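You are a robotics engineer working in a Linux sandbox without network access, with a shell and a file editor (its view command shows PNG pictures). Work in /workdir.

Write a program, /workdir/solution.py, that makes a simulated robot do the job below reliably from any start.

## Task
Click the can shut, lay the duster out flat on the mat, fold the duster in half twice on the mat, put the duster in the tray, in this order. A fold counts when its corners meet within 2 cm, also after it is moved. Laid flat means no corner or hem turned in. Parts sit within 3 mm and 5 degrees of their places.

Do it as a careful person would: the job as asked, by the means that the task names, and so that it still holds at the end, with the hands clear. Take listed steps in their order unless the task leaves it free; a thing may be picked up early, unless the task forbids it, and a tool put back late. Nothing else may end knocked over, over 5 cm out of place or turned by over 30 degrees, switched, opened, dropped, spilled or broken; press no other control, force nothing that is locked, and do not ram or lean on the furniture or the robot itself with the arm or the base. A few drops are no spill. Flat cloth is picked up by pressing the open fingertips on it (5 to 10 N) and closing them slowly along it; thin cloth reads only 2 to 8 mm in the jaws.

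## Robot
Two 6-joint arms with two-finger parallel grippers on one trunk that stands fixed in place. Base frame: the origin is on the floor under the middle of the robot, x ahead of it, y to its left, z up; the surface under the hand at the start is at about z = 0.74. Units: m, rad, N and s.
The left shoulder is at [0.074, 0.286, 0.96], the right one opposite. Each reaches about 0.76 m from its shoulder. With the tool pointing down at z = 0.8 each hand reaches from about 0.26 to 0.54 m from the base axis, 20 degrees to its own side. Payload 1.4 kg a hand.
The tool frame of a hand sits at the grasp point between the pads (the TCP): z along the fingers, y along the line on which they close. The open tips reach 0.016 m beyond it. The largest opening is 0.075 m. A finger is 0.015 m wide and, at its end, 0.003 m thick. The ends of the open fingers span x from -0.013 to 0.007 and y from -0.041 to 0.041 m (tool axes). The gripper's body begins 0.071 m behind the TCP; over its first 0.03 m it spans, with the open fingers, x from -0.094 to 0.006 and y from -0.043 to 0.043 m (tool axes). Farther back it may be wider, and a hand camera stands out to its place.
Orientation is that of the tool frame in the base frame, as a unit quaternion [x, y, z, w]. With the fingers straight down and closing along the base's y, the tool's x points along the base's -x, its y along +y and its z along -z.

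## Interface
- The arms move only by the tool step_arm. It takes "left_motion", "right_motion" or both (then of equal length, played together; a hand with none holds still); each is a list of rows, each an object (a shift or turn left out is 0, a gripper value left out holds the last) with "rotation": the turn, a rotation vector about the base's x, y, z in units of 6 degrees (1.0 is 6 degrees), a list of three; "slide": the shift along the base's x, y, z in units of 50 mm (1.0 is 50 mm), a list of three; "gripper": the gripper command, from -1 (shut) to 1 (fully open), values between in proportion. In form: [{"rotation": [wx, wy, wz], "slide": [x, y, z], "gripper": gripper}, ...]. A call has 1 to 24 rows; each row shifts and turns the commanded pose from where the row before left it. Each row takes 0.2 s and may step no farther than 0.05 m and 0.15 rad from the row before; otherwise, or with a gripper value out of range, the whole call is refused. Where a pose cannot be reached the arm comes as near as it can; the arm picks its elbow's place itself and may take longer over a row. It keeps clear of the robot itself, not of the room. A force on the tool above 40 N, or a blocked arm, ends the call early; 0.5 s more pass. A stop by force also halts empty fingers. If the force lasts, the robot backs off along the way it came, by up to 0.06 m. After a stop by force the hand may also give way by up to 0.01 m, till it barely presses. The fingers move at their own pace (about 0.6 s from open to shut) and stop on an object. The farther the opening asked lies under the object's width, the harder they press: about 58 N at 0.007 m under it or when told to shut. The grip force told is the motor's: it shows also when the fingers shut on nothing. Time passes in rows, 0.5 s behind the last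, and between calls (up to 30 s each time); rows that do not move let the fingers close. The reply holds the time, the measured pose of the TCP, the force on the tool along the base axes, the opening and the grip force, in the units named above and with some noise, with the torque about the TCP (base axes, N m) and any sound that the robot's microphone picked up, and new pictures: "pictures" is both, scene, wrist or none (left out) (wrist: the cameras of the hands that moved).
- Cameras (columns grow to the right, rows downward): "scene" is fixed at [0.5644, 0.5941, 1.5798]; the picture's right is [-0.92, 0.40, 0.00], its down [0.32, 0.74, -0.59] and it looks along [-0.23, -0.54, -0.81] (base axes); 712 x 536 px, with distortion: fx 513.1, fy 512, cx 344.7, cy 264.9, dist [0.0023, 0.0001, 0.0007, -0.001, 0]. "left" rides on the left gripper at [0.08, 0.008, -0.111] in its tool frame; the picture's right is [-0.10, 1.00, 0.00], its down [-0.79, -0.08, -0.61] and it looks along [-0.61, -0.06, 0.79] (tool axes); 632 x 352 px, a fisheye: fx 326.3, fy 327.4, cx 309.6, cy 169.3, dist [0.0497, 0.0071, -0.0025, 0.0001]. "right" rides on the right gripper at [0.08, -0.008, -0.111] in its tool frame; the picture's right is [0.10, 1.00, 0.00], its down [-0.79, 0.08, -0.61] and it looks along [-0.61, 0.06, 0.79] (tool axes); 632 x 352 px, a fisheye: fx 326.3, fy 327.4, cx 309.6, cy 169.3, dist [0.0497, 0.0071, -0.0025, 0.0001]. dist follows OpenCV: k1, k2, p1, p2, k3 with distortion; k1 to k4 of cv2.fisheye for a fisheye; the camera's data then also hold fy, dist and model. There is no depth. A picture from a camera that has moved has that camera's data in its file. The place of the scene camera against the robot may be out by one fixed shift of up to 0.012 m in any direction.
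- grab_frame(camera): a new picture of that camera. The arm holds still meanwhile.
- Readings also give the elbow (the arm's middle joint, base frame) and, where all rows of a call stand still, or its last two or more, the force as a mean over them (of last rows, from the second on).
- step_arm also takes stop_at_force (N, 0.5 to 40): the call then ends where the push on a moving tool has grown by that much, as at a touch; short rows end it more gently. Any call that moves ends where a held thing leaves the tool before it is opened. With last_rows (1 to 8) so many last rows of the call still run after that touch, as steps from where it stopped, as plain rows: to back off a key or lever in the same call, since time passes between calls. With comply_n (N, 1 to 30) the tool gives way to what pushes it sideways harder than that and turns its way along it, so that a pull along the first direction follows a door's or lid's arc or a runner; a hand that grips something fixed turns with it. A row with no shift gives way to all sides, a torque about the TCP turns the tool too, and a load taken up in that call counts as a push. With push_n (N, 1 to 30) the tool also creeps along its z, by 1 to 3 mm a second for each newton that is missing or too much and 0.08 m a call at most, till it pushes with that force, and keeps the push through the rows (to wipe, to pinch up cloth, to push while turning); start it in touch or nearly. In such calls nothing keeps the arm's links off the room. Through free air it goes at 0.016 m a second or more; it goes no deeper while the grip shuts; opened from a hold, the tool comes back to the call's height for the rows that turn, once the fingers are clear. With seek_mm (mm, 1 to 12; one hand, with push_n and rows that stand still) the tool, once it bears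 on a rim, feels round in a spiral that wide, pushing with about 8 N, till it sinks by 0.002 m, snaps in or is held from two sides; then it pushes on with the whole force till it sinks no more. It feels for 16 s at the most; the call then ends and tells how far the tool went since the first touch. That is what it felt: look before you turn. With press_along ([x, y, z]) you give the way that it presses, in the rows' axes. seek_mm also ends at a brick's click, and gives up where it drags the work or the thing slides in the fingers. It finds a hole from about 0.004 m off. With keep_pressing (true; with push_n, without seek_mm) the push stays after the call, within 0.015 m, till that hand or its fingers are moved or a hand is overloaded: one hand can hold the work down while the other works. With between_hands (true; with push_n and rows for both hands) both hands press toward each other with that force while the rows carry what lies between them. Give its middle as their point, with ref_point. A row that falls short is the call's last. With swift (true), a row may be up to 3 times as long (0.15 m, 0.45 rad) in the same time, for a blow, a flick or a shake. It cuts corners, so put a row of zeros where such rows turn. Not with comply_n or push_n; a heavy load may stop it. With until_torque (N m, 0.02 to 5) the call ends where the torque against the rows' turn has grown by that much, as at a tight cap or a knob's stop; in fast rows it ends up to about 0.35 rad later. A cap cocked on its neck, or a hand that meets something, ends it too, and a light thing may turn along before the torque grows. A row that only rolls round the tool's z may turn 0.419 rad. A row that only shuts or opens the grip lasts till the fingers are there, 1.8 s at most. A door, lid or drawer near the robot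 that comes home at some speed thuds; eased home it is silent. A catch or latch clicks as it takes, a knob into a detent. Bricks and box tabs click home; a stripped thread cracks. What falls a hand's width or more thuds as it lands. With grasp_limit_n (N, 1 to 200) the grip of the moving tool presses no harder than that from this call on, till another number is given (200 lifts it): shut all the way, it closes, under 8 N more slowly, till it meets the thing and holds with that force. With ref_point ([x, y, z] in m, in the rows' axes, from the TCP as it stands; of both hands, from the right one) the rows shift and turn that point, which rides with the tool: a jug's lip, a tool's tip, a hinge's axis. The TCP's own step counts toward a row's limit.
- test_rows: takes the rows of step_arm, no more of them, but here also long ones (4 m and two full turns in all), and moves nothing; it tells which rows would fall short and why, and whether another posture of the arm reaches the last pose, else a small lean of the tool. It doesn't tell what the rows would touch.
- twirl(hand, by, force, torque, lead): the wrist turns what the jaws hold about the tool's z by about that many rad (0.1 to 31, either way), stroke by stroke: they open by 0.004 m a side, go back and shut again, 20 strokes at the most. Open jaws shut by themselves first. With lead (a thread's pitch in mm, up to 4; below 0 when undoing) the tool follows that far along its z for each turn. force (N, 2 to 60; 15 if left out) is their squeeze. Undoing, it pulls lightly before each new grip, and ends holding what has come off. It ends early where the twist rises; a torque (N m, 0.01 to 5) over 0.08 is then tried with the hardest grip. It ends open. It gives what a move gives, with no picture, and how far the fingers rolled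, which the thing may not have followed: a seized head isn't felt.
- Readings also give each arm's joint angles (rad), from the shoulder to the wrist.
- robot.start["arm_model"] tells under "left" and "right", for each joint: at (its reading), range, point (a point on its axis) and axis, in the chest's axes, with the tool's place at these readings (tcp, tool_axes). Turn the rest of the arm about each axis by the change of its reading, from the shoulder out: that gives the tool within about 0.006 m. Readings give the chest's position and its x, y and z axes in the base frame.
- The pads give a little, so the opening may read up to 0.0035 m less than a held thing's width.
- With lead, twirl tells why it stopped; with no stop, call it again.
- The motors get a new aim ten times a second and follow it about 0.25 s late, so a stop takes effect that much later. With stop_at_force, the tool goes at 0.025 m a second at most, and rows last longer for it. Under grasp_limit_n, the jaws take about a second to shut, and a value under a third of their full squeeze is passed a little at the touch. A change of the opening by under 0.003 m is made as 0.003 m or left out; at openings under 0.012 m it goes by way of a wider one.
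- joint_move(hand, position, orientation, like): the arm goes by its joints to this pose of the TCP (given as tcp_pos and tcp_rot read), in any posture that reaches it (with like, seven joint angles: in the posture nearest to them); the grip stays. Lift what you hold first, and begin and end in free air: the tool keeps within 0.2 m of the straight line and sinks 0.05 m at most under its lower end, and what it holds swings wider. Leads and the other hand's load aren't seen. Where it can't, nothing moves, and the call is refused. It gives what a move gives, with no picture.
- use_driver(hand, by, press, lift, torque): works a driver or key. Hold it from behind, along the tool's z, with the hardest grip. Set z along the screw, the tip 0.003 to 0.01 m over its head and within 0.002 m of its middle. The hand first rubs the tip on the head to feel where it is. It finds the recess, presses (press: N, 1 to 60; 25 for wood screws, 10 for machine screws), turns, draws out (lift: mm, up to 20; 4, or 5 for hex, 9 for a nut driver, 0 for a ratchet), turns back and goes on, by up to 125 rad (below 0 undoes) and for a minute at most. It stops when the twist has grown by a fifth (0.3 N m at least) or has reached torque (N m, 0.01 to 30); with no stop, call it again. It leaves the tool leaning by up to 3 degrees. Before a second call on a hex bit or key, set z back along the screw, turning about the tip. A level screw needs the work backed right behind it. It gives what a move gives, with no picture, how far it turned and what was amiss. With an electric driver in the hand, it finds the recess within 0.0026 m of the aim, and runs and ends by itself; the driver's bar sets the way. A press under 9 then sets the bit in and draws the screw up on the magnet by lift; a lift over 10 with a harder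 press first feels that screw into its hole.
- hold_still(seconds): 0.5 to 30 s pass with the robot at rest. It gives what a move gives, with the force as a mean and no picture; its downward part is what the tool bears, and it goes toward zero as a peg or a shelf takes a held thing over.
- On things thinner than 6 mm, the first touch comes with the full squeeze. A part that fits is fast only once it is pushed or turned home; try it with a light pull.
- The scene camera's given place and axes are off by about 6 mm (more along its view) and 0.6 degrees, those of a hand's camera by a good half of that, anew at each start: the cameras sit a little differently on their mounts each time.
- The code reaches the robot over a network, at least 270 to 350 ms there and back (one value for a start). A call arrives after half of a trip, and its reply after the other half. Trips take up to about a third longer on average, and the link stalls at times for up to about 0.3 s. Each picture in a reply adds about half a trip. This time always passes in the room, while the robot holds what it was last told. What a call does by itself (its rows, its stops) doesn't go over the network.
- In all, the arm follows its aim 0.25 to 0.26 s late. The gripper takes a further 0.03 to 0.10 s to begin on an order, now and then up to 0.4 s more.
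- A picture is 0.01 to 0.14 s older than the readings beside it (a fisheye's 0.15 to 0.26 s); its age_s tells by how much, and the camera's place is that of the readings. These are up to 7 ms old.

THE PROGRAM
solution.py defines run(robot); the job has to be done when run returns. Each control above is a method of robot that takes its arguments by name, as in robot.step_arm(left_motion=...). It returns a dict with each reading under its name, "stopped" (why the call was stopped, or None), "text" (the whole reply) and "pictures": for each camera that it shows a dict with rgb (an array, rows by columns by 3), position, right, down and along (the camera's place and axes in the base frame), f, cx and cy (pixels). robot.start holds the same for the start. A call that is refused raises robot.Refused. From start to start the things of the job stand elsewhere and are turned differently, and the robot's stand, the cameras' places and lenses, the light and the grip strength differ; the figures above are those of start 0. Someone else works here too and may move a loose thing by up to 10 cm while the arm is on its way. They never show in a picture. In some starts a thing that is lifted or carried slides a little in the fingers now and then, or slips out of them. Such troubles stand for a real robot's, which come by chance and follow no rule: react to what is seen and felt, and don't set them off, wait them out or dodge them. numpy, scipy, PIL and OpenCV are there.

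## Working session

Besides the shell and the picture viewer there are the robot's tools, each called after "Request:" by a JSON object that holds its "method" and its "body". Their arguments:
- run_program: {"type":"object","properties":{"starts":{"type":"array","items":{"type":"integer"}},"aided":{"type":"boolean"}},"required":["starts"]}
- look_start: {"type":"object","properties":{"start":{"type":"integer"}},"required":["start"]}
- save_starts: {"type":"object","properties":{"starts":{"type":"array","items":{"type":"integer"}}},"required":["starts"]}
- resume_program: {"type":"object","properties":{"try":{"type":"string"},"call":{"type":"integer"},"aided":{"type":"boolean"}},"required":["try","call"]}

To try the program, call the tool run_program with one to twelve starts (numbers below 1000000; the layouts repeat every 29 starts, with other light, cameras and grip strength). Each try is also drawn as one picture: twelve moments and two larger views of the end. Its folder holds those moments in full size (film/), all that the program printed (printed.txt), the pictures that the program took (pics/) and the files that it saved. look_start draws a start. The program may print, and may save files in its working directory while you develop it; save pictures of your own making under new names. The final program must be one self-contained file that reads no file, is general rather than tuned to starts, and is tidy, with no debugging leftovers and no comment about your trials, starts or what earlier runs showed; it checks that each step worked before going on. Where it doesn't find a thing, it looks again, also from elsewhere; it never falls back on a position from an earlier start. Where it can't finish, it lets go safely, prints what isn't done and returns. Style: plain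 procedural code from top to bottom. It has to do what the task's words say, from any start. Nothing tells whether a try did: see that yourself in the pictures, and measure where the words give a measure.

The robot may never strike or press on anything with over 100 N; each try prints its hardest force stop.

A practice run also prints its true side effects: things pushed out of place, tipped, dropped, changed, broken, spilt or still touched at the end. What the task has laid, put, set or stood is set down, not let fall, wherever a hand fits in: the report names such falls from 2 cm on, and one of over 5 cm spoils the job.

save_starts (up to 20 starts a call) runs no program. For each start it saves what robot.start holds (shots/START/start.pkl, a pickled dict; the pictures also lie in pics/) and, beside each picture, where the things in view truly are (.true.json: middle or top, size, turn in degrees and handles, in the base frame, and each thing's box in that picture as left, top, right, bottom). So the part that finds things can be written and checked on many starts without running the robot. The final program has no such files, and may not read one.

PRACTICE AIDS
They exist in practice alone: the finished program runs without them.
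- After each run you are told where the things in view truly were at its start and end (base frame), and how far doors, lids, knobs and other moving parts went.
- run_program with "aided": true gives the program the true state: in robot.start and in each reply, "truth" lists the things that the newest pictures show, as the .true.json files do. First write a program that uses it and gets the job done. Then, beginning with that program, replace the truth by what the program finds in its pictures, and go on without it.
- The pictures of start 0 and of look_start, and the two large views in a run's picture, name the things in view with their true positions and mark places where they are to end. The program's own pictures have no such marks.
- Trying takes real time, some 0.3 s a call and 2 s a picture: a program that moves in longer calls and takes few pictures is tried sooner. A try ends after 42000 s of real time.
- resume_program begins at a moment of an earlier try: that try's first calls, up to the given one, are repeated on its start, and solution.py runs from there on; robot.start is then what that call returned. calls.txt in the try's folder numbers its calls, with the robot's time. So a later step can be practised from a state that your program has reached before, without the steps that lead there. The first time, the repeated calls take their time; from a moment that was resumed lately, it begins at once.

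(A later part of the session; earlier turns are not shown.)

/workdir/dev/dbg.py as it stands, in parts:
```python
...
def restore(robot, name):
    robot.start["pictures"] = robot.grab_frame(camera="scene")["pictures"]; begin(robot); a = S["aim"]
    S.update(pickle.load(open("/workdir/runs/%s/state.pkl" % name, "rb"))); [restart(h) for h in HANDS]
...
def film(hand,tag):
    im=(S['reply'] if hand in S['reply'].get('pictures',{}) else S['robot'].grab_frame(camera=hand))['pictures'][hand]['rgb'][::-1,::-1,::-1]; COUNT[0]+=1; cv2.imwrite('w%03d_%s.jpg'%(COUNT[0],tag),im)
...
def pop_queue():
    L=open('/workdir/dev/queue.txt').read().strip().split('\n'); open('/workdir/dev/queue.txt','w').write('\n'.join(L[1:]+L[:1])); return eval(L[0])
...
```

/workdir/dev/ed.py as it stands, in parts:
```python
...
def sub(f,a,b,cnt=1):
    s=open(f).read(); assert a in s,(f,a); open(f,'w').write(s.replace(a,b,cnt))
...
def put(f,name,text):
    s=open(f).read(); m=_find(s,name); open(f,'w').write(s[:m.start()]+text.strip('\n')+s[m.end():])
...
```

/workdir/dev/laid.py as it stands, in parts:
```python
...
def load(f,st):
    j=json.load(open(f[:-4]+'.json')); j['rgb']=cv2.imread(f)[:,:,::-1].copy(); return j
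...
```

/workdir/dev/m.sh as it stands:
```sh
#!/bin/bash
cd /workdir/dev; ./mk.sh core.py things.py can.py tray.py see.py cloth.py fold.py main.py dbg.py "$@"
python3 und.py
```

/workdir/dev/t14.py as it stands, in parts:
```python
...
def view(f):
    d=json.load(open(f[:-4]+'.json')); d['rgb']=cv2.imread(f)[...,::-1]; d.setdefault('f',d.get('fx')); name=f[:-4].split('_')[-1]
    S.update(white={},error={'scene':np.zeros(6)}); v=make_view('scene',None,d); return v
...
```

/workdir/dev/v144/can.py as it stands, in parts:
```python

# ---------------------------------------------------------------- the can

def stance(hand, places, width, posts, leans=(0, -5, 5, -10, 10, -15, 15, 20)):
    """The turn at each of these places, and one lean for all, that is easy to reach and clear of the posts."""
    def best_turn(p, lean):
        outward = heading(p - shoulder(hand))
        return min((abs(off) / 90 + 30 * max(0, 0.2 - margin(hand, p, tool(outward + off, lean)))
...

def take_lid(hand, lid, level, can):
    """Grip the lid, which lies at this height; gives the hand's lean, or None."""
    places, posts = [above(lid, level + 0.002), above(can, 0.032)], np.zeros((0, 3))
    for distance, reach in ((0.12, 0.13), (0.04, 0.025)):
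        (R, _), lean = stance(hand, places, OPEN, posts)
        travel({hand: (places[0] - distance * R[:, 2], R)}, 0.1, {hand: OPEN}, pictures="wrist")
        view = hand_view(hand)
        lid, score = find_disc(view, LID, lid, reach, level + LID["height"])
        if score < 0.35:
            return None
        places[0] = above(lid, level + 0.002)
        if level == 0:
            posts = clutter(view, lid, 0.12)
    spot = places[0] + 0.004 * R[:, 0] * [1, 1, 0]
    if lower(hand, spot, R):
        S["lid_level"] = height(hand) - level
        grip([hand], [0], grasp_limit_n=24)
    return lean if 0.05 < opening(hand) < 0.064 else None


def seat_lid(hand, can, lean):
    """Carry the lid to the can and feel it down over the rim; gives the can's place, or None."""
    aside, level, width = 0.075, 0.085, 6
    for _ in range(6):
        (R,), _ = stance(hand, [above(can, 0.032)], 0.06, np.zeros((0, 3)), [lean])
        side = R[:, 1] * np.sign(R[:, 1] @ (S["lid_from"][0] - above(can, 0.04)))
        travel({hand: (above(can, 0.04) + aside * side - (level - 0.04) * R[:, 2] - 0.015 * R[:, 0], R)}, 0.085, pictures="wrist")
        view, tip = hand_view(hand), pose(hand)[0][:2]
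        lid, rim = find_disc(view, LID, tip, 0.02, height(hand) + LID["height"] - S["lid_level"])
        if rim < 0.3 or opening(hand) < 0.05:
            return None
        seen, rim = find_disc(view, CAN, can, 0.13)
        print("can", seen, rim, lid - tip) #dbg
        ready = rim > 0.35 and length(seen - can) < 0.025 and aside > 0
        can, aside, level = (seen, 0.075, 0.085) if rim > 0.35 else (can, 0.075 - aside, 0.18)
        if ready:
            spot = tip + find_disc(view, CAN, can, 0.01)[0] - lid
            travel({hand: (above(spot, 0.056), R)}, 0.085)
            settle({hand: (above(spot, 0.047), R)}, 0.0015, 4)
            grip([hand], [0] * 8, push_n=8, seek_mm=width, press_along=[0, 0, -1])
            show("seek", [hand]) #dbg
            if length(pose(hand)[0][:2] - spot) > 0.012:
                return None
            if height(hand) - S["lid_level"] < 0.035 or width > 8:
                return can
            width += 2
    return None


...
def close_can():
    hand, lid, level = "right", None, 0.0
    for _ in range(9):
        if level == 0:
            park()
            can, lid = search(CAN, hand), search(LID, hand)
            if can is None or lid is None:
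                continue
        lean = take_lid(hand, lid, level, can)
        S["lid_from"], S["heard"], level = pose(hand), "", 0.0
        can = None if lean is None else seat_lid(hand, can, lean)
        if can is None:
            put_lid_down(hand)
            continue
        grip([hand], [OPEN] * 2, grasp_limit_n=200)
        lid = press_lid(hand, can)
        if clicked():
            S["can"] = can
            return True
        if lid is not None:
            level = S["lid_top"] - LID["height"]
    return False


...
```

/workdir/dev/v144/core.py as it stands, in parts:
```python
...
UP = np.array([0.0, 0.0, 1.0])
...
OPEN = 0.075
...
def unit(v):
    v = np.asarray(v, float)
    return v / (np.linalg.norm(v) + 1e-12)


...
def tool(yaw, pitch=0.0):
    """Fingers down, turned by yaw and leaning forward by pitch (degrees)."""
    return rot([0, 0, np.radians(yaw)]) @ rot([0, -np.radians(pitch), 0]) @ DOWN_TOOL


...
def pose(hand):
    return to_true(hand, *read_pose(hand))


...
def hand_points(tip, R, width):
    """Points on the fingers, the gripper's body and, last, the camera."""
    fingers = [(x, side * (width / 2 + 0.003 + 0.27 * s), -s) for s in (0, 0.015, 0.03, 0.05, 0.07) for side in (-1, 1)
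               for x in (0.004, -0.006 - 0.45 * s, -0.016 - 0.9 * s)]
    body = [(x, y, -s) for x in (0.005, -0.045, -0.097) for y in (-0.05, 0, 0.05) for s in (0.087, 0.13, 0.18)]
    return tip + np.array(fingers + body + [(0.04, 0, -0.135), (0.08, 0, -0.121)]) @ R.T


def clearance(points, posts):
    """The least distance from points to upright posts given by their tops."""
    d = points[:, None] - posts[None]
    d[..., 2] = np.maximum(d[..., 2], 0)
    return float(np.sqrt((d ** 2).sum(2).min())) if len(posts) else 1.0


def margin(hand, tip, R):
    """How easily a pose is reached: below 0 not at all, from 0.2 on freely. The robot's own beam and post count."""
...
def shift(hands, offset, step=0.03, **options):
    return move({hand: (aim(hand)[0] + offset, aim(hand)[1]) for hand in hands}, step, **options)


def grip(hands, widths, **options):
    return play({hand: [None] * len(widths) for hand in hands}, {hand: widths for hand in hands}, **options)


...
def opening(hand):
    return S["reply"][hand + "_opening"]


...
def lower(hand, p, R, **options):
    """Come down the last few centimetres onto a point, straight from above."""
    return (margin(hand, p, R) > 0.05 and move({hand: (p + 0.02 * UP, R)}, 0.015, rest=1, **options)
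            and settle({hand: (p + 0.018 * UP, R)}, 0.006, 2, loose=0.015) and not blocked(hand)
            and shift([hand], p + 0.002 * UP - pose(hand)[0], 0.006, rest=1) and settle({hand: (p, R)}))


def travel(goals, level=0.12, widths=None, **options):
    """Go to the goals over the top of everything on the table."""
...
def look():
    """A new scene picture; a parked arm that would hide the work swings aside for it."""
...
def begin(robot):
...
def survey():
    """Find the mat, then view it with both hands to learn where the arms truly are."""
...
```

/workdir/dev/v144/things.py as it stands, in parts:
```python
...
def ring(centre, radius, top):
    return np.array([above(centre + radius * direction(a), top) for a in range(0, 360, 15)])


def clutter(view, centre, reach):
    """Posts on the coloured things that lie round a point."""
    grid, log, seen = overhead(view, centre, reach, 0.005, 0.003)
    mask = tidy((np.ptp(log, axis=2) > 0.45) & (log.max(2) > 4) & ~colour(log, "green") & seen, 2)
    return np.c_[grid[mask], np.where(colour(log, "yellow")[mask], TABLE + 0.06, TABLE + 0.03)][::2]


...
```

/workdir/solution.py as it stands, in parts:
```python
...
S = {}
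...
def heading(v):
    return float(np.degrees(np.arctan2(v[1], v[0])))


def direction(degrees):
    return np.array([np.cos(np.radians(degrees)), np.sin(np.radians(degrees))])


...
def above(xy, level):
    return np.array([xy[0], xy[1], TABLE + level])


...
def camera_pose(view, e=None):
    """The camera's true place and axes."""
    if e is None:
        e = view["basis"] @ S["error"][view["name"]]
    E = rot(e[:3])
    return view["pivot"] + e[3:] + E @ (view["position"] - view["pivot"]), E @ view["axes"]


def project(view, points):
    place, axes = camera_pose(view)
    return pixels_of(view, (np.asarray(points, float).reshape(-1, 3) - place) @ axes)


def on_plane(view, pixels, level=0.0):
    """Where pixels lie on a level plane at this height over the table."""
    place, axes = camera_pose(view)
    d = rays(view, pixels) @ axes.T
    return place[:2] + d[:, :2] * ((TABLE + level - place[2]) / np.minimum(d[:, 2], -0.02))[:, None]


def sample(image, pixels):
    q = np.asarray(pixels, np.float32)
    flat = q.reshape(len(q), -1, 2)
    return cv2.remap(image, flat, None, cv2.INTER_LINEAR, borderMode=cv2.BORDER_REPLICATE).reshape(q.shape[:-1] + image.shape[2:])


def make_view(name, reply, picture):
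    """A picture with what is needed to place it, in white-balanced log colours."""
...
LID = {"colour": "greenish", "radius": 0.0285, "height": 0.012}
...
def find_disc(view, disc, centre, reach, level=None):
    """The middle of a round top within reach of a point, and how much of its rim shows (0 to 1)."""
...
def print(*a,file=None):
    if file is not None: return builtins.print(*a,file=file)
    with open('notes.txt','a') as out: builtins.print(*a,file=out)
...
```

View /workdir/tmp/a.png

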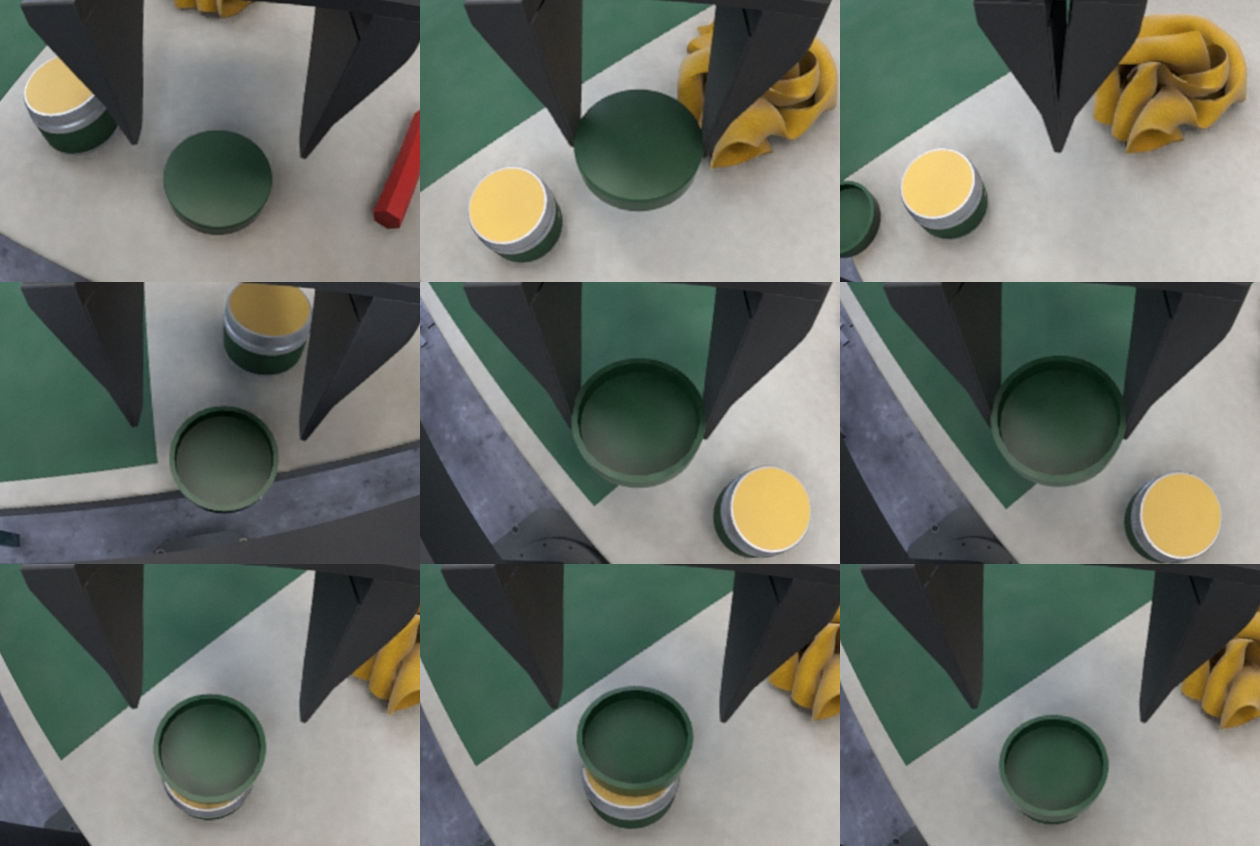

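```bash
cd /workdir/dev; cat > ud.py <<'P'
import sys,glob,pickle,json,cv2,numpy as np,os
exec(open('/workdir/solution.py').read().split('import time, pickle')[0])
np.set_printoptions(precision=0,suppress=True,linewidth=200)
def profile(view,lid,level):
    away=heading(lid-camera_pose(view)[0][:2])
    rings=np.array([[above(lid+r*direction(away+a),level) for a in range(-60,61,5)] for r in np.arange(0.016,0.0286,0.001)])
    return sample(view['log'],project(view,rings).reshape(rings.shape[:2]+(2,)))[...,1].mean(1)
for r in sys.argv[1:]:
    if not os.path.exists(r+'/pics'): continue
    S.clear(); S.update(white={},error={'right':np.zeros(24)})
    n=0
    for f in sorted(glob.glob(r+'/pics/*_right.png'))[5:22]:
        j=json.load(open(f[:-3]+'json')); p=np.array(j['position'])
        if not 0.895<p[2]<0.925: continue
        j['rgb']=cv2.imread(f)[...,::-1]; j.setdefault('f',j.get('fx'))
        v=make_view('right',{'right_tcp_pos':p,'right_tcp_rot':[0,1,0,0],'right_opening':0.075},j)
        c=on_plane(v,[[316,130]],0.012)[0]; lid,s=find_disc(v,LID,c,0.028,0.012)
        if s>0.5:
            q=profile(v,lid,0.012); print(r.split('/')[-1],f[-13:-10],'%.2f'%s,(q-q[0])*100); n+=1
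        if n>2: break
P
python3 ud.py ../runs/144_* ../runs/101_start38 ../runs/101_start40 ../runs/107_start62 | sed 's/\. */ /2g'
```

```text
144_start136 021 0.87 [ 0 -2 -3 -4 -5 -6 -7 -8 -8 -8 -8 -8 -7 ]
144_start138 013 0.89 [ 0 0 0 0 0 0 0 0 1 1 1 3 24 ]
144_start141 013 0.88 [ 0 0 0 0 0 1 1 1 2 2 3 3 10 ]
144_start142 024 0.89 [ 0 -1 -1 -2 -3 -4 -4 -5 -6 -6 -5 -6 -5 ]
144_start143 020 0.89 [ 0 -0 -1 -1 -2 -2 -3 -3 -3 -3 -4 -4 4 ]
144_start145 013 0.91 [ 0 -0 -0 -1 -1 -1 -1 -1 -1 -1 -1 -2 10 ]
144_start146 013 0.86 [0 1 1 1 1 2 2 2 3 3 4 4 4 ]
144_start147 013 0.90 [ 0 0 0 0 0 0 1 1 1 2 2 2 15 ]
144_start148 013 0.90 [ 0 1 1 1 1 1 1 2 2 2 1 3 19 ]
144_start149 013 0.90 [ 0 -0 -0 0 -0 -1 -0 -0 0 1 1 1 11 ]
144_start150 021 0.68 [ 0 -0 0 -0 -0 -0 -1 -0 1 1 1 1 5 ]
144_start151 020 0.89 [ 0 0 -0 -0 0 -0 -0 0 1 1 1 1 5 ]
144_start151 041 0.84 [  0 -6 -13 -19 -25 -30 -38 -62 -92 -98 -55 -8 9 ]
144_start151 074 0.80 [  0 -3 -6 -10 -14 -18 -21 -26 -47 -84 -90 -50 -14 ]
101_start38 013 0.86 [ 0 -0 -1 -1 -1 -2 -2 -2 -1 -1 -1 2 22 ]
101_start38 052 0.51 [ 0 -0 -1 -1 -2 -2 -4 -5 -6 -8 -8 -2 12 ]
101_start40 013 0.72 [  0 -2 -3 -5 -6 -7 -8 -9 -10 -10 -10 -12 -7 ]
101_start40 039 0.71 [  0 -2 -3 -4 -5 -7 -8 -8 -8 -8 -9 -10 -4 ]
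```

```bash
cd /workdir/dev; python3 - <<'P'
exec(open('ed.py').read())
sub('can.py','''def take_lid(hand, lid, level, can):
    """Grip the lid, which lies at this height; gives the hand's lean, or None."""''','''def upside_down(view, lid, level):
    """Whether a lid shows the dark inside of its far wall."""
    away = heading(lid - camera_pose(view)[0][:2])
    arcs = [[above(lid + radius * direction(away + a), level) for a in range(-60, 61, 5)] for radius in np.arange(0.016, 0.0286, 0.001)]
    shade = sample(view["log"], project(view, arcs).reshape(len(arcs), -1, 2))[..., 1].mean(1)
    return min(shade[0], shade[-1]) - shade.min() > 0.3


def take_lid(hand, lid, level, can):
    """Grip the lid, which lies at this height, leaning far back if it has to be turned over; gives the hand's lean, or None."""''')
sub('can.py','''    spot = places[0] + 0.004 * R[:, 0] * [1, 1, 0]
''','''    if upside_down(view, lid, level + LID["height"]):
        places[0] += 0.002 * UP
        (R,), lean = stance(hand, places[:1], OPEN, np.vstack([posts, ring(can, 0.03, 0.04)]), [LEAN_BACK])
        travel({hand: (places[0] + 0.04 * UP, R)}, 0.1)
    spot = places[0] + 0.004 * R[:, 0] * [1, 1, 0]
''')
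sub('can.py','''def seat_lid(''','''def turn_lid_over(hand, place, can):
    """Lean forward till the lid stands on its edge, and tip it on over onto its rim."""
    spot = above(place, 0.026)
    (R,), _ = stance(hand, [spot], OPEN, ring(can, 0.05, 0.04), [55])
    if travel({hand: (spot + 0.025 * UP, R)}, 0.085) and lower(hand, spot, R):
        grip([hand], [0], grasp_limit_n=4)
        shift([hand], -0.014 * unit(R[:, 2] * [1, 1, 0]) - 0.006 * UP, 0.004, rest=1)
    film(hand, "tipped") #dbg
    grip([hand], [OPEN] * 2, grasp_limit_n=200)
    film(hand, "open") #dbg


def seat_lid(''')
sub('can.py','''# ---------------------------------------------------------------- the can

''','''# ---------------------------------------------------------------- the can

LEAN_BACK = -35


''')
sub('can.py','''    for _ in range(9):
        if level == 0:''','''    for _ in range(12):
        if level == 0:''')
sub('can.py','''        lean = take_lid(hand, lid, level, can)
        S["lid_from"], S["heard"], level = pose(hand), "", 0.0
''','''        free_place, lean = S.setdefault("free_place", lid), take_lid(hand, lid, level, can)
        S["lid_from"], S["heard"], level = pose(hand), "", 0.0
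        if lean == LEAN_BACK:
            turn_lid_over(hand, free_place, can)
            continue
''')
sub('can.py','''            travel({hand: (above(spot, 0.056), R)}, 0.085)
''','''            if not travel({hand: (above(spot, 0.056), R)}, 0.085) and opening(hand) < 0.05:
                return None
''')
P
cat > e67.py <<'P'
V={}; LIMIT=1e9
def run(robot):
    restore(robot,"144_start151"); S["done"]=0; S["free_place"]=np.array(pop_queue()); grip(["right"],[OPEN]*2,grasp_limit_n=200)
    print(close_can())
P
ls ../runs/144_start151/state.pkl; ./callat.sh 144_start151 82; grep -n "def mark" -A2 dbg.py
```

```text
26 79.2 s step_arm;27 81.3 s step_arm;28 84.9 s step_arm;
63:def mark(tag):
64-    print('== %s t=%.0f'%(tag,S['reply']['time'])); keep()
65-def film(hand,tag):ls: cannot access '../runs/144_start151/state.pkl': No such file or directory
```

```bash
cd /workdir/dev; cat > e67.py <<'P'
V={}; LIMIT=1e9
def setup(): pass
def run(robot):
    robot.start["pictures"] = robot.grab_frame(camera="scene")["pictures"]; begin(robot); survey(); S["free_place"]=np.array(pop_queue())
    print(close_can())
P
printf '[0.333,-0.221]\n[0.42,-0.19]' > queue.txt; ./m.sh e67.py
```

```text
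dups ['play', 'fold_once', 'run', 'report', 'pairs']
shadow cloth in layer_gap
undefined run {'refusal'}
```

Request:
{"method": "resume_program", "body": {"try": "144_start151", "call": 28, "aided": true}}

```text
start 151: the program ran to its end; ended at 485 s after 189 calls; force stops 2, the hardest at 44 N; side effects: none; picture: runs/145_start151/film.png
truly, at the start (base frame, m): wax can middle [0.288, -0.099, 0.759], turned 99.0 degrees; wax can lid middle [0.339, -0.221, 0.746], turned 3.0 degrees; duster middle [0.506, -0.135, 0.758], its own corners [[0.462, -0.106, 0.741], [0.407, -0.159, 0.755], [0.55, -0.11, 0.746], [0.535, -0.039, 0.743]], 23% lying open; mat top [0.41, 0.155, 0.74], turned -90.0 degrees; tray top [0.474, 0.404, 0.744], turned -83.0 degrees; crayon middle [0.321, -0.311, 0.748], turned -20.0 degrees
truly, at the end (base frame, m): wax can middle [0.234, -0.119, 0.759], turned 106.0 degrees; wax can lid middle [0.347, -0.185, 0.746], turned 148.0 degrees; duster middle [0.506, -0.135, 0.758], its own corners [[0.462, -0.106, 0.741], [0.407, -0.159, 0.755], [0.55, -0.11, 0.746], [0.535, -0.039, 0.743]], 23% lying open; mat top [0.41, 0.155, 0.74], turned -90.0 degrees; tray top [0.474, 0.404, 0.744], turned -83.0 degrees; crayon middle [0.321, -0.311, 0.748], turned -20.0 degrees; tray middle [0.474, 0.404, 0.755], turned -83.0 degrees; blue shorts middle [0.425, -0.575, 0.766], its own corners (two of the hem, then the upper outer ends) [[0.453, -0.498, 0.741], [0.461, -0.675, 0.741], [0.42, -0.564, 0.761], [0.45, -0.555, 0.768]], the middle of its top edge [0.465, -0.504, 0.765], 21% lying open
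```

```bash
cd /workdir/runs/145_*; cat notes.txt; sed -n 7,50p log.txt | cut -c1-150; python3 -c "
import cv2,glob,numpy as np
cv2.imwrite('/workdir/tmp/a.png',np.hstack([cv2.imread(f) for f in sorted(glob.glob('w*.jpg'))[:2]]))"
```

```text
False
112 travel<take_lid r [233 -41 121] d[-3  0 -1] y29 p-11 r0.2 f[-2 -3  0] o74.8  
116 travel<take_lid r [214 -64  42] d[-1  3 -1] y-16 p-10 r-0.1 f[ 0 -1  2] o74.8  
119 travel<take_lid r [207 -64  46] d[-1  3 -2] y-16 p-35 r0.1 f[-1  1  1] o74.8  
121 lower<take_lid r [203 -64  26] d[ 0  3 -2] y-16 p-36 r-0.5 f[ 0 -1  2] o74.8  
122 settle<lower r [204 -61  22] d[-2  4 -2] y-17 p-35 r-0.1 f[1 0 2] o74.9  
124 lower<take_lid r [203 -60  14] d[ -3   4 -10] y-17 p-35 r-0.5 f[ 1 -2  7] o75.0  
125 settle<lower r [204 -60  14] d[ -4   3 -20] y-17 p-35 r-0.2 f[-1 -5 15] o75.0  
126 settle<lower r [204 -60  13] d[ -5   3 -29] y-17 p-35 r0.0 f[ 2 -5 21] o75.0  
128 put_lid_down<close_can r [204 -60  13] d[ -5   3 -29] y-16 p-35 r-0.1 f[ 0 -5 20] o75.0  
132 travel<park l [221 411 228] d[-1 -1  2] y20 p-1 r-0.0 f[-2 -1 -2] o75.0 r [ 225 -413  230] d[-5  3  0] y-20 p0 r0.7 f[-2  2 -1] o74.8  
138 travel<take_lid r [225 -48 119] d[2 1 1] y29 p-11 r0.4 f[-3 -3  0] o74.8  
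142 travel<take_lid r [211 -65  43] d[-1  1 -1] y-16 p-11 r0.2 f[0 0 1] o74.8  
145 travel<take_lid r [206 -64  45] d[-2  2 -1] y-16 p-35 r0.1 f[0 1 1] o74.8  
146 lower<take_lid r [202 -63  26] d[-1  2 -2] y-16 p-36 r-0.2 f[0 0 1] o74.8  
148 lower<take_lid r [205 -60  15] d[ -4   2 -11] y-17 p-36 r-0.3 f[-2 -4  8] o75.0  
150 settle<lower r [205 -59  14] d[ -8   0 -20] y-17 p-35 r0.1 f[ 5 -2 15] o75.0  
151 settle<lower r [203 -60  13] d[-10  -1 -29] y-17 p-35 r-0.1 f[ 6 -2 20] o75.1  
152 put_lid_down<close_can r [203 -60  13] d[-10  -1 -29] y-17 p-35 r-0.1 f[ 6 -2 20] o75.1  
156 travel<park l [220 411 228] d[ 0 -1  2] y20 p-1 r-0.0 f[-2 -1 -2] o75.0 r [ 224 -413  231] d[-4  3 -1] y-20 p0 r-0.1 f[-2  1 -2] o74.8  
162 travel<take_lid r [223 -58 119] d[-1  0  1] y14 p-10 r0.2 f[-2 -2  0] o74.8  
166 travel<take_lid r [209 -67  41] d[-1  1  0] y-16 p-10 r-0.1 f[0 0 0] o74.8  
170 travel<take_lid r [205 -64  47] d[-3  0 -3] y13 p-36 r-0.3 f[-2 -3  1] o74.8  
172 lower<take_lid r [199 -67  40] d[  1   2 -16] y13 p-37 r-0.6 f[1 0 7] o74.6  
173 settle<lower r [199 -66  37] d[  1   3 -31] y13 p-36 r-0.8 f[ 2  2 14] o74.6  
174 put_lid_down<close_can r [199 -66  37] d[  1   3 -31] y13 p-36 r-1.0 f[ 2  1 14] o74.6  
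178 travel<park l [220 411 228] d[ 0 -1  2] y20 p-1 r-0.0 f[-2 -1 -1] o75.0 r [ 224 -413  230] d[-4  3  0] y-20 p0 r0.5 f[-1  2 -2] o74.8  
184 travel<take_lid r [224 -60 121] d[-1  2 -1] y14 p-10 r0.2 f[-2 -3 -1] o74.8  
188 travel<take_lid r [211 -68  43] d[-2  2 -2] y-16 p-10 r-0.0 f[-1  0  2] o74.8  
192 travel<take_lid r [206 -65  46] d[-4  0 -2] y13 p-36 r-0.4 f[-2 -4  0] o74.8  
194 lower<take_lid r [199 -66  42] d[  0   1 -18] y13 p-37 r-0.6 f[2 2 8] o74.6  
195 settle<lower r [195 -69  39] d[  5   5 -35] y13 p-37 r-1.4 f[ 3  3 15] o74.6  
197 put_lid_down<close_can r [195 -70  39] d[  5   6 -35] y13 p-37 r-1.5 f[ 3  4 13] o74.6  
201 travel<park l [221 411 228] d[-1 -1  2] y20 p-0 r0.1 f[-3 -1 -1] o75.0 r [ 226 -410  232] d[-6  0 -2] y-20 p-0 r0.5 f[-3  1 -1] o74.8  
207 travel<take_lid r [222 -59 120] d[1 1 0] y14 p-10 r0.1 f[-2 -3  0] o74.8  
211 travel<take_lid r [209 -68  42] d[-1  0  0] y-31 p-10 r-0.1 f[0 1 0] o74.8  
215 travel<take_lid r [204 -65  45] d[-2  2 -1] y13 p-36 r-0.4 f[-2 -3  1] o74.8  
216 lower<take_lid r [198 -65  43] d[  2   1 -19] y13 p-37 r-0.6 f[2 0 8] o74.6  
218 settle<lower r [197 -66  40] d[  4   3 -37] y13 p-37 r-1.4 f[ 4  2 15] o74.6  
219 put_lid_down<close_can r [196 -68  40] d[  5   4 -36] y13 p-37 r-1.7 f[ 4  2 15] o74.6  
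224 travel<park l [221 411 228] d[-1 -1  2] y20 p-0 r0.1 f[-1 -2 -2] o75.0 r [ 223 -411  230] d[-3  1  0] y-20 p-0 r0.6 f[-1  2 -1] o74.8  
229 travel<take_lid r [223 -60 121] d[ 0  2 -1] y14 p-11 r0.2 f[-2 -2 -1] o74.8  
234 travel<take_lid r [209 -70  41] d[-1  2  0] y-31 p-10 r-0.2 f[0 0 2] o74.8  
238 travel<take_lid r [204 -63  46] d[-2  0 -2] y13 p-36 r-0.2 f[-2 -3  1] o74.8  
239 lower<take_lid r [200 -65  43] d[  0   1 -19] y13 p-37 r-0.6 f[2 1 8] o74.6  
```

```bash
cd /workdir/dev; python3 - <<'P'
exec(open('ed.py').read())
sub('can.py','''"""Grip the lid, which lies at this height, leaning far back if it has to be turned over; gives the hand's lean, or None."""''','''"""Grip the lid, which lies at this height; gives the hand's lean, or None."""''')
sub('can.py','''    if upside_down(view, lid, level + LID["height"]):
        places[0] += 0.002 * UP
        (R,), lean = stance(hand, places[:1], OPEN, np.vstack([posts, ring(can, 0.03, 0.04)]), [LEAN_BACK])
        travel({hand: (places[0] + 0.04 * UP, R)}, 0.1)
''','''    S["upside_down"] = upside_down(view, lid, level + LID["height"])
''')
sub('can.py','''LEAN_BACK = -35


''','')
put('can.py','turn_lid_over','''def turn_lid_over(hand, lean, posts):
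    """Set the lid down where there is room, take it anew leaning back, lean forward till it stands on its edge and tip it over."""
    def room(xy, yaw):
        poses = [(above(xy, level), tool(yaw, pitch)) for level, pitch in ((0.002, lean), (0.004, -30), (0.026, 55))]
        reach = min(margin(hand, p, R) for p, R in poses) / 6
        return reach if reach < 0.01 else min(reach, *(clearance(hand_points(p, R, OPEN), posts) for p, R in poses))

    xy, yaw = max((((x, S["mat"][1] - y), yaw) for x in (0.28, 0.32, 0.36) for y in np.arange(0, 0.45, 0.04) for yaw in range(-105, 166, 15)),
                  key=lambda choice: room(*choice))
    print("over at", xy, yaw, room(xy, yaw)) #dbg
    for level, pitch, width in ((0.002, lean, OPEN), (0.004, -30, 0), (0.026, 55, 0)):
        R = tool(yaw, pitch)
        if not (travel({hand: (above(xy, 0.05), R)}, 0.085) and lower(hand, above(xy, level), R)):
            return
        grip([hand], [width] * 2, grasp_limit_n=24 if pitch < 55 else 4)
    shift([hand], np.r_[-0.016 * direction(yaw), -0.007], 0.004, rest=1)
    film(hand, "tipped") #dbg
    grip([hand], [OPEN] * 3, grasp_limit_n=200)
    film(hand, "open") #dbg
''')
sub('can.py','''        free_place, lean = S.setdefault("free_place", lid), take_lid(hand, lid, level, can)
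        S["lid_from"], S["heard"], level = pose(hand), "", 0.0
        if lean == LEAN_BACK:
            turn_lid_over(hand, free_place, can)
            continue
        can = None if lean is None else seat_lid(hand, can, lean)
''','''            posts = clutter(look(), can, 0.4)
        lean = take_lid(hand, lid, level, can)
        S["lid_from"], S["heard"], level = pose(hand), "", 0.0
        if lean is not None and S["upside_down"]:
            turn_lid_over(hand, lean, posts)
        can = None if lean is None or S["upside_down"] else seat_lid(hand, can, lean)
''')
P
sed -i 's/; S\["free_place"\]=np.array(pop_queue())//' e67.py; sed -i 's/for _ in range(12):\n        if level/X/' can.py; sed 's/for _ in range(12):/for _ in range(3):/' can.py > /tmp/can3.py; ./mk.sh core.py things.py /tmp/can3.py tray.py see.py cloth.py fold.py main.py dbg.py e67.py; sed -n '/^def close_can/,/^def slide/p' can.py
```

```text
dups ['play', 'fold_once', 'run', 'report', 'pairs']
shadow cloth in layer_gap
def close_can():
    hand, lid, level = "right", None, 0.0
    for _ in range(12):
        if level == 0:
            park()
            can, lid = search(CAN, hand), search(LID, hand)
            if can is None or lid is None:
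                continue
            posts = clutter(look(), can, 0.4)
        lean = take_lid(hand, lid, level, can)
        S["lid_from"], S["heard"], level = pose(hand), "", 0.0
        if lean is not None and S["upside_down"]:
            turn_lid_over(hand, lean, posts)
        can = None if lean is None or S["upside_down"] else seat_lid(hand, can, lean)
        if can is None:
            put_lid_down(hand)
            continue
        grip([hand], [OPEN] * 2, grasp_limit_n=200)
        lid = press_lid(hand, can)
        if clicked():
            S["can"] = can
            return True
        if lid is not None:
            level = S["lid_top"] - LID["height"]
    return False


def slide_can():
```

Request:
{"method": "resume_program", "body": {"try": "144_start151", "call": 28, "aided": true}}

```text
start 151: the program ran to its end; ended at 205 s after 55 calls; force stops 0; side effects: none; picture: runs/146_start151/film.png
truly, at the start (base frame, m): wax can middle [0.288, -0.099, 0.759], turned 99.0 degrees; wax can lid middle [0.339, -0.221, 0.746], turned 3.0 degrees; duster middle [0.506, -0.135, 0.758], its own corners [[0.462, -0.106, 0.741], [0.407, -0.159, 0.755], [0.55, -0.11, 0.746], [0.535, -0.039, 0.743]], 23% lying open; mat top [0.41, 0.155, 0.74], turned -90.0 degrees; tray top [0.474, 0.404, 0.744], turned -83.0 degrees; crayon middle [0.321, -0.311, 0.748], turned -20.0 degrees
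truly, at the end (base frame, m): wax can middle [0.288, -0.099, 0.759], turned 99.0 degrees; wax can lid middle [0.325, 0.026, 0.769], turned -148.0 degrees; duster middle [0.506, -0.135, 0.758], its own corners [[0.462, -0.106, 0.741], [0.407, -0.159, 0.755], [0.55, -0.11, 0.746], [0.535, -0.039, 0.743]], 23% lying open; mat top [0.41, 0.155, 0.74], turned -90.0 degrees; tray top [0.474, 0.404, 0.744], turned -83.0 degrees; tray middle [0.474, 0.404, 0.755], turned -83.0 degrees; crayon middle [0.321, -0.311, 0.748], turned -20.0 degrees
```

```bash
cd /workdir/runs/146_*; cat notes.txt; sed -n 7,50p log.txt | cut -c1-110; python3 -c "
import cv2,glob,numpy as np
cv2.imwrite('/workdir/tmp/a.png',np.hstack([cv2.imread(f) for f in sorted(glob.glob('w*.jpg'))[:2]]))"
```

```text
over at (0.32, np.float64(0.03255489763028535)) 120 0.03656967829310324
False
112 travel<take_lid r [237 -42 118] d[-3 -1 -1] y30 p-16 r0.4 f[-1 -2  0] o74.8  
116 travel<take_lid r [214 -63  41] d[-1  2  1] y-16 p-11 r0.1 f[0 0 2] o74.8  
118 lower<take_lid r [203 -62  23] d[-2  3 -1] y-16 p-10 r0.1 f[ 0 -1  1] o74.8  
120 lower<take_lid r [202 -60   3] d[-2  4  0] y-16 p-11 r-0.1 f[ 0 -1  1] o74.8  
121 settle<lower r [203 -58   3] d[-3  4 -1] y-16 p-10 r0.1 f[2 0 5] o74.8  
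123 take_lid<close_can r [202 -59   3] d[-3  5 -1] y-16 p-10 r-0.4 f[ 2 -1  4] o57.5  
134 travel<turn_lid_over r [323  29  50] d[-3  3  0] y-240 p-11 r0.3 f[1 0 1] o57.4  
135 lower<turn_lid_over r [323  29  21] d[-3  3  1] y-240 p-11 r0.6 f[ 1 -1  2] o57.4  
137 lower<turn_lid_over r [321  32   6] d[-4  3 -1] y-240 p-11 r0.4 f[0 0 1] o57.4  
138 settle<lower r [320  32   1] d[-4  4  0] y-240 p-10 r0.0 f[2 1 2] o57.4  
140 turn_lid_over<close_can r [324  35   2] d[-8  1 -2] y-240 p-10 r-1.3 f[2 3 2] o74.9  
143 travel<turn_lid_over r [320  31  46] d[0 2 4] y-240 p-30 r1.2 f[-2 -5  1] o75.0  
144 lower<turn_lid_over r [319  30  23] d[1 2 1] y-240 p-30 r1.4 f[0 0 1] o75.0  
146 lower<turn_lid_over r [321  32   7] d[0 3 0] y-240 p-30 r1.5 f[-2 -4  1] o75.0  
147 settle<lower r [321  34   6] d[-2  2 -2] y-240 p-31 r-0.7 f[1 4 1] o75.0  
148 settle<lower r [322  33   6] d[-4  2 -4] y-240 p-30 r-0.9 f[2 5 1] o75.0  
150 settle<lower r [322  33   5] d[-6  1 -5] y-239 p-30 r-0.0 f[-1 -5  2] o74.9  
152 turn_lid_over<close_can r [320  32   4] d[-4  2 -5] y-240 p-30 r1.0 f[-1 -4  1] o57.2  
157 travel<turn_lid_over r [322  29  49] d[-2  4  1] y-240 p54 r0.2 f[-1  0  2] o57.2  
158 lower<turn_lid_over r [322  30  47] d[-2  3 -1] y-240 p54 r-0.2 f[0 0 2] o57.2  
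160 lower<turn_lid_over r [321  32  27] d[-3  3  0] y-240 p54 r-0.1 f[ 2 -1  2] o57.2  
161 settle<lower r [320  32  26] d[-3  4  1] y-240 p55 r0.2 f[0 0 1] o57.2  
163 turn_lid_over<close_can r [320  32  26] d[-3  4  0] y-240 p55 r-0.0 f[0 0 1] o57.5  
165 turn_lid_over<close_can r [325  25  25] d[ 0 -3 -6] y-239 p56 r-0.4 f[-4  0  3] o57.5  
168 turn_lid_over<close_can r [325  25  26] d[ 0 -3 -6] y-239 p56 r-0.5 f[0 0 0] o74.5  
170 put_lid_down<close_can r [325  25  26] d[ 0 -3 -6] y-239 p56 r-0.5 f[ 0  1 -1] o74.5  
177 travel<park l [220 411 228] d[ 0 -1  2] y20 p-0 r0.1 f[-2 -2 -2] o75.0 r [ 222 -410  231] d[-2  0 -1] y-20
183 travel<take_lid r [292 -88 121] d[-5 -3  1] y43 p-0 r-0.0 f[-2 -1 -1] o74.5  
187 travel<take_lid r [312  34  42] d[-3  1  0] y54 p-1 r-0.1 f[0 0 1] o74.5  
189 put_lid_down<close_can r [310  32  44] d[-3  1  0] y54 p-0 r-0.3 f[-1 -1  2] o74.5  
193 travel<park l [221 410 229] d[-1  0  1] y20 p-0 r0.0 f[-2 -1 -1] o75.0 r [ 217 -414  229] d[3 4 1] y-20 p-
200 travel<take_lid r [290 -92 122] d[-4  0  0] y43 p-0 r-0.4 f[-2 -3  0] o74.5  
203 travel<take_lid r [311  33  40] d[-2  2  2] y54 p-1 r-0.3 f[0 1 1] o74.5  
205 put_lid_down<close_can r [310  33  40] d[-2  2  2] y54 p-1 r-0.4 f[ 0 -1  2] o74.5  
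```

```bash
cd /workdir/dev; sed -i 's/np.r_\[-0.016 \* direction(yaw), -0.007\]/np.r_[-0.035 * direction(yaw), -0.01]/' can.py; sed 's/for _ in range(12):/for _ in range(3):/' can.py > /tmp/can3.py; ./mk.sh core.py things.py /tmp/can3.py tray.py see.py cloth.py fold.py main.py dbg.py e67.py
```

```text
dups ['play', 'fold_once', 'run', 'report', 'pairs']
shadow cloth in layer_gap
```

Request:
{"method": "resume_program", "body": {"try": "144_start151", "call": 28, "aided": true}}

```text
start 151: the program ran to its end; ended at 320 s after 114 calls; force stops 0; side effects: wax lid is still touched; buffing cloth is still touched; picture: runs/147_start151/film.png
truly, at the start (base frame, m): wax can middle [0.288, -0.099, 0.759], turned 99.0 degrees; wax can lid middle [0.339, -0.221, 0.746], turned 3.0 degrees; duster middle [0.506, -0.135, 0.758], its own corners [[0.462, -0.106, 0.741], [0.407, -0.159, 0.755], [0.55, -0.11, 0.746], [0.535, -0.039, 0.743]], 23% lying open; mat top [0.41, 0.155, 0.74], turned -90.0 degrees; tray top [0.474, 0.404, 0.744], turned -83.0 degrees; crayon middle [0.321, -0.311, 0.748], turned -20.0 degrees
truly, at the end (base frame, m): wax can middle [0.288, -0.099, 0.759], turned 99.0 degrees; wax can lid middle [0.346, 0.023, 0.769], turned 27.0 degrees; duster middle [0.507, -0.135, 0.758], its own corners [[0.464, -0.106, 0.741], [0.407, -0.158, 0.754], [0.55, -0.11, 0.746], [0.535, -0.039, 0.743]], 23% lying open; mat top [0.41, 0.155, 0.74], turned -90.0 degrees; tray top [0.474, 0.404, 0.744], turned -83.0 degrees; crayon middle [0.321, -0.311, 0.748], turned -20.0 degrees; tray middle [0.474, 0.404, 0.755], turned -83.0 degrees
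```

```bash
cd /workdir/runs/147_*; cat notes.txt; sed -n 28,44p log.txt | cut -c1-110
```

```text
over at (0.32, np.float64(0.033173513375916786)) 120 0.036765660127645344
over at (0.32, np.float64(0.03292323789844559)) 120 0.03239161346901942
over at (0.32, np.float64(0.032400885083403)) 120 0.0323431705925367
False
161 lower<turn_lid_over r [323  31  47] d[-3  2 -1] y-240 p54 r-0.1 f[0 1 2] o57.1  
163 lower<turn_lid_over r [320  32  28] d[-3  3  0] y-240 p54 r0.2 f[0 0 2] o57.1  
164 settle<lower r [320  32  26] d[-3  4  0] y-240 p55 r0.2 f[0 0 1] o57.1  
166 turn_lid_over<close_can r [320  33  26] d[-3  3 -1] y-240 p55 r0.3 f[0 0 2] o57.4  
169 turn_lid_over<close_can r [333  12  22] d[ 1 -6 -7] y-239 p57 r-0.9 f[-3  0  2] o57.4  
172 turn_lid_over<close_can r [333  13  23] d[ 1 -7 -8] y-239 p57 r-1.1 f[0 0 0] o75.0  
173 put_lid_down<close_can r [333  13  23] d[ 1 -7 -8] y-239 p57 r-1.1 f[0 0 0] o75.0  
181 travel<park l [221 411 228] d[-1 -1  2] y20 p-0 r0.2 f[ 0 -1 -1] o75.0 r [ 222 -411  230] d[-2  1  0] y-20
188 travel<take_lid r [311  36 124] d[-1  4 -2] y54 p-1 r-0.2 f[-4 -3 -2] o75.0  
191 travel<take_lid r [313  35  44] d[-2  4 -2] y54 p-1 r-0.3 f[0 0 1] o75.0  
193 lower<take_lid r [310  33  23] d[-2  2 -1] y54 p-1 r-0.3 f[0 0 2] o75.0  
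195 lower<take_lid r [309  36   5] d[-3  1 -2] y54 p-0 r-0.3 f[1 0 2] o75.0  
196 settle<lower r [307  34   1] d[-3  2 -2] y53 p-0 r-0.1 f[ 3  2 -1] o74.9  
197 settle<lower r [308  34   1] d[-3  4 -1] y53 p-0 r-0.1 f[4 4 0] o74.9  
199 take_lid<close_can r [306  35   1] d[-2  2 -1] y53 p-0 r0.3 f[2 3 0] o57.5  
207 travel<turn_lid_over r [321  29  50] d[-1  4  0] y-240 p-1 r0.5 f[ 0 -1  0] o57.5  
208 lower<turn_lid_over r [322  30  22] d[-2  3  0] y-240 p-1 r0.5 f[ 1 -1  1] o57.5  
```

```bash
cd /workdir/runs/147_*; python3 -c "
import cv2,glob,numpy as np
ims=[cv2.resize(cv2.imread(f),(420,234)) for f in sorted(glob.glob('w*.jpg'))[:6]]
cv2.imwrite('/workdir/tmp/a.png',np.vstack([np.hstack(ims[0::2]),np.hstack(ims[1::2])]))"; grep "^[0-9]* turn_lid" log.txt | cut -c1-100
```

```text
143 turn_lid_over<close_can r [323  36   2] d[-5  2  1] y-240 p-10 r-0.8 f[3 2 0] o75.0  
155 turn_lid_over<close_can r [319  32   4] d[-2  3 -1] y-240 p-30 r0.6 f[2 5 0] o57.2  
166 turn_lid_over<close_can r [320  33  26] d[-3  3 -1] y-240 p55 r0.3 f[0 0 2] o57.4  
169 turn_lid_over<close_can r [333  12  22] d[ 1 -6 -7] y-239 p57 r-0.9 f[-3  0  2] o57.4  
172 turn_lid_over<close_can r [333  13  23] d[ 1 -7 -8] y-239 p57 r-1.1 f[0 0 0] o75.0  
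215 turn_lid_over<close_can r [324  36   2] d[-7  1  0] y-240 p0 r-1.0 f[2 0 0] o75.0  
231 turn_lid_over<close_can r [319  30   5] d[ -3  11 -10] y-240 p-31 r0.6 f[-2 -4  4] o57.4  
243 turn_lid_over<close_can r [320  34  26] d[-2  2  0] y-240 p55 r-0.2 f[1 0 0] o57.7  
246 turn_lid_over<close_can r [337   7  20] d[-1 -1 -4] y-240 p56 r-1.0 f[-4  0  1] o57.7  
249 turn_lid_over<close_can r [337   8  20] d[-1 -2 -4] y-239 p56 r-1.2 f[0 0 0] o74.6  
289 turn_lid_over<close_can r [324  33   3] d[-7  4 -1] y-240 p-0 r-0.6 f[0 0 0] o75.0  
302 turn_lid_over<close_can r [319  30   6] d[ -2   1 -10] y-241 p-30 r0.6 f[ 0 -1  4] o57.2  
312 turn_lid_over<close_can r [320  32  24] d[-3  4  1] y-240 p55 r-0.1 f[-2  0  1] o57.6  
315 turn_lid_over<close_can r [335  11  23] d[ 0 -6 -8] y-239 p57 r-1.2 f[-4  0  2] o57.6  
318 turn_lid_over<close_can r [335  12  24] d[ 0 -6 -9] y-239 p57 r-1.3 f[0 0 0] o74.6  
```

View /workdir/tmp/a.png

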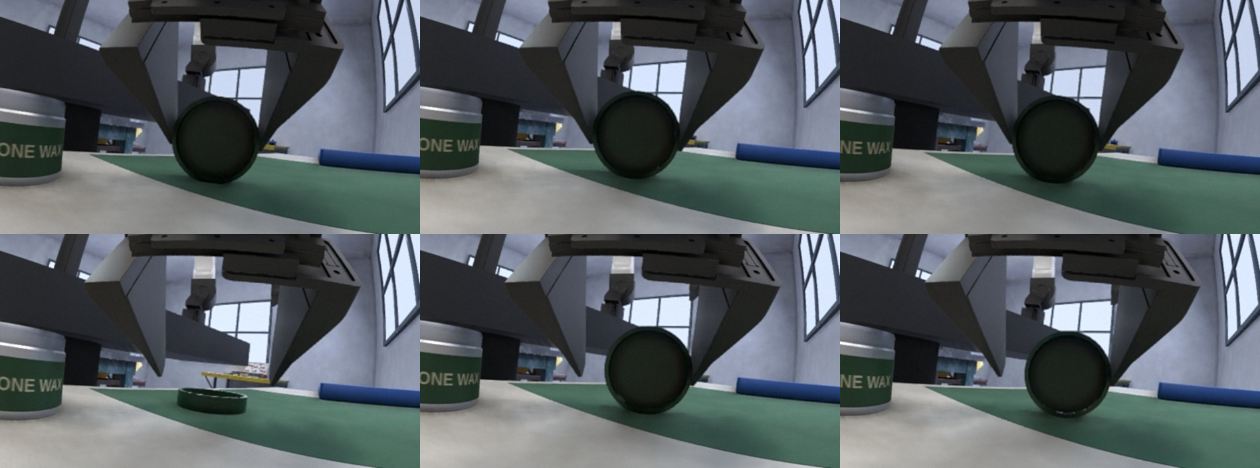

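```bash
cd /workdir/dev; python3 - <<'P'
exec(open('ed.py').read())
put('can.py','turn_lid_over','''def turn_lid_over(hand, lean, posts):
    """Set the lid down where there is room, stand it on its edge with one grip and lay it over with the next."""
    stages = ((0.002, lean, OPEN), (0.005, -32, 0), (0.026, 57, OPEN), (0.024, -10, 0), (0.021, 45, OPEN))

    def room(xy, yaw):
        poses = [(above(xy, level), tool(yaw, pitch)) for level, pitch, _ in stages[:3]]
        reach = min(margin(hand, p, R) for p, R in poses) / 6
        return reach if reach < 0.01 else min(reach, *(clearance(hand_points(p, R, OPEN), posts) for p, R in poses))

    xy, yaw = max((((x, S["mat"][1] - y), yaw) for x in (0.28, 0.32, 0.36) for y in np.arange(0, 0.45, 0.04) for yaw in range(-105, 166, 15)),
                  key=lambda choice: room(*choice))
    print("over at", xy, yaw, room(xy, yaw)) #dbg
    for level, pitch, width in stages:
        R = tool(yaw, pitch)
        if not (travel({hand: (above(xy, 0.07), R)}, 0.085) and lower(hand, above(xy, level), R)):
            return
        grip([hand], [width] * 2, grasp_limit_n=24)
        film(hand, "over") #dbg
''')
P
sed 's/for _ in range(12):/for _ in range(2):/' can.py > /tmp/can3.py; ./mk.sh core.py things.py /tmp/can3.py tray.py see.py cloth.py fold.py main.py dbg.py e67.py
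```

```text
dups ['play', 'fold_once', 'run', 'report', 'pairs']
shadow cloth in layer_gap
```

Request:
{"method": "resume_program", "body": {"try": "144_start151", "call": 28, "aided": true}}

```text
start 151: the program ran to its end; ended at 281 s after 96 calls; force stops 0; side effects: none; picture: runs/148_start151/film.png
truly, at the start (base frame, m): wax can middle [0.288, -0.099, 0.759], turned 99.0 degrees; wax can lid middle [0.339, -0.221, 0.746], turned 3.0 degrees; duster middle [0.506, -0.135, 0.758], its own corners [[0.462, -0.106, 0.741], [0.407, -0.159, 0.755], [0.55, -0.11, 0.746], [0.535, -0.039, 0.743]], 23% lying open; mat top [0.41, 0.155, 0.74], turned -90.0 degrees; tray top [0.474, 0.404, 0.744], turned -83.0 degrees; crayon middle [0.321, -0.311, 0.748], turned -20.0 degrees
truly, at the end (base frame, m): wax can middle [0.288, -0.099, 0.759], turned 99.0 degrees; wax can lid middle [0.304, 0.062, 0.746], turned -95.0 degrees; duster middle [0.506, -0.135, 0.758], its own corners [[0.462, -0.106, 0.741], [0.407, -0.159, 0.755], [0.55, -0.11, 0.746], [0.535, -0.039, 0.743]], 23% lying open; mat top [0.41, 0.155, 0.74], turned -90.0 degrees; tray top [0.474, 0.404, 0.744], turned -83.0 degrees; crayon middle [0.321, -0.311, 0.748], turned -20.0 degrees; tray middle [0.474, 0.404, 0.755], turned -83.0 degrees
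```

```bash
cd /workdir/runs/148_*; cat notes.txt
```

```text
over at (0.32, np.float64(0.032835159637001454)) 120 0.035088072262967986
over at (0.32, np.float64(0.03302218722965436)) 120 0.024996800310973216
False
```

```bash
cd /workdir/runs/148_*; python3 -c "
import cv2,glob,numpy as np
ims=[cv2.resize(cv2.imread(f)[:,106:526],(252,211)) for f in sorted(glob.glob('w*.jpg'))[:10]]
ims+=[0*ims[0]]*(10-len(ims))
cv2.imwrite('/workdir/tmp/a.png',np.vstack([np.hstack(ims[:5]),np.hstack(ims[5:])]))"; grep "^[0-9]* turn_lid" log.txt | cut -c1-100
```

```text
140 turn_lid_over<close_can r [320  33   1] d[-3  2  0] y-240 p-10 r0.1 f[ 0 -1  2] o75.0  
150 turn_lid_over<close_can r [320  33   6] d[ 0  3 -1] y-240 p-33 r-1.0 f[3 7 0] o57.5  
161 turn_lid_over<close_can r [320  33  25] d[-3  3  0] y-240 p57 r0.0 f[1 0 1] o74.5  
175 turn_lid_over<close_can r [320  31  22] d[-2  4  0] y-240 p-10 r0.1 f[1 1 0] o0.0  
187 turn_lid_over<close_can r [321  34  20] d[-1  2  2] y-240 p45 r-0.4 f[1 0 1] o74.8  
226 turn_lid_over<close_can r [319  32   0] d[-2  3  0] y-240 p-0 r0.3 f[ 0 -1  1] o75.0  
240 turn_lid_over<close_can r [319  32   6] d[ 0 -1 -5] y-240 p-32 r0.6 f[-2 -3  3] o57.2  
254 turn_lid_over<close_can r [319  33  26] d[2 6 4] y-240 p57 r-0.1 f[-2  0  0] o75.0  
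268 turn_lid_over<close_can r [318  32  21] d[0 2 3] y-240 p-10 r0.3 f[ 1 -1  1] o0.0  
```

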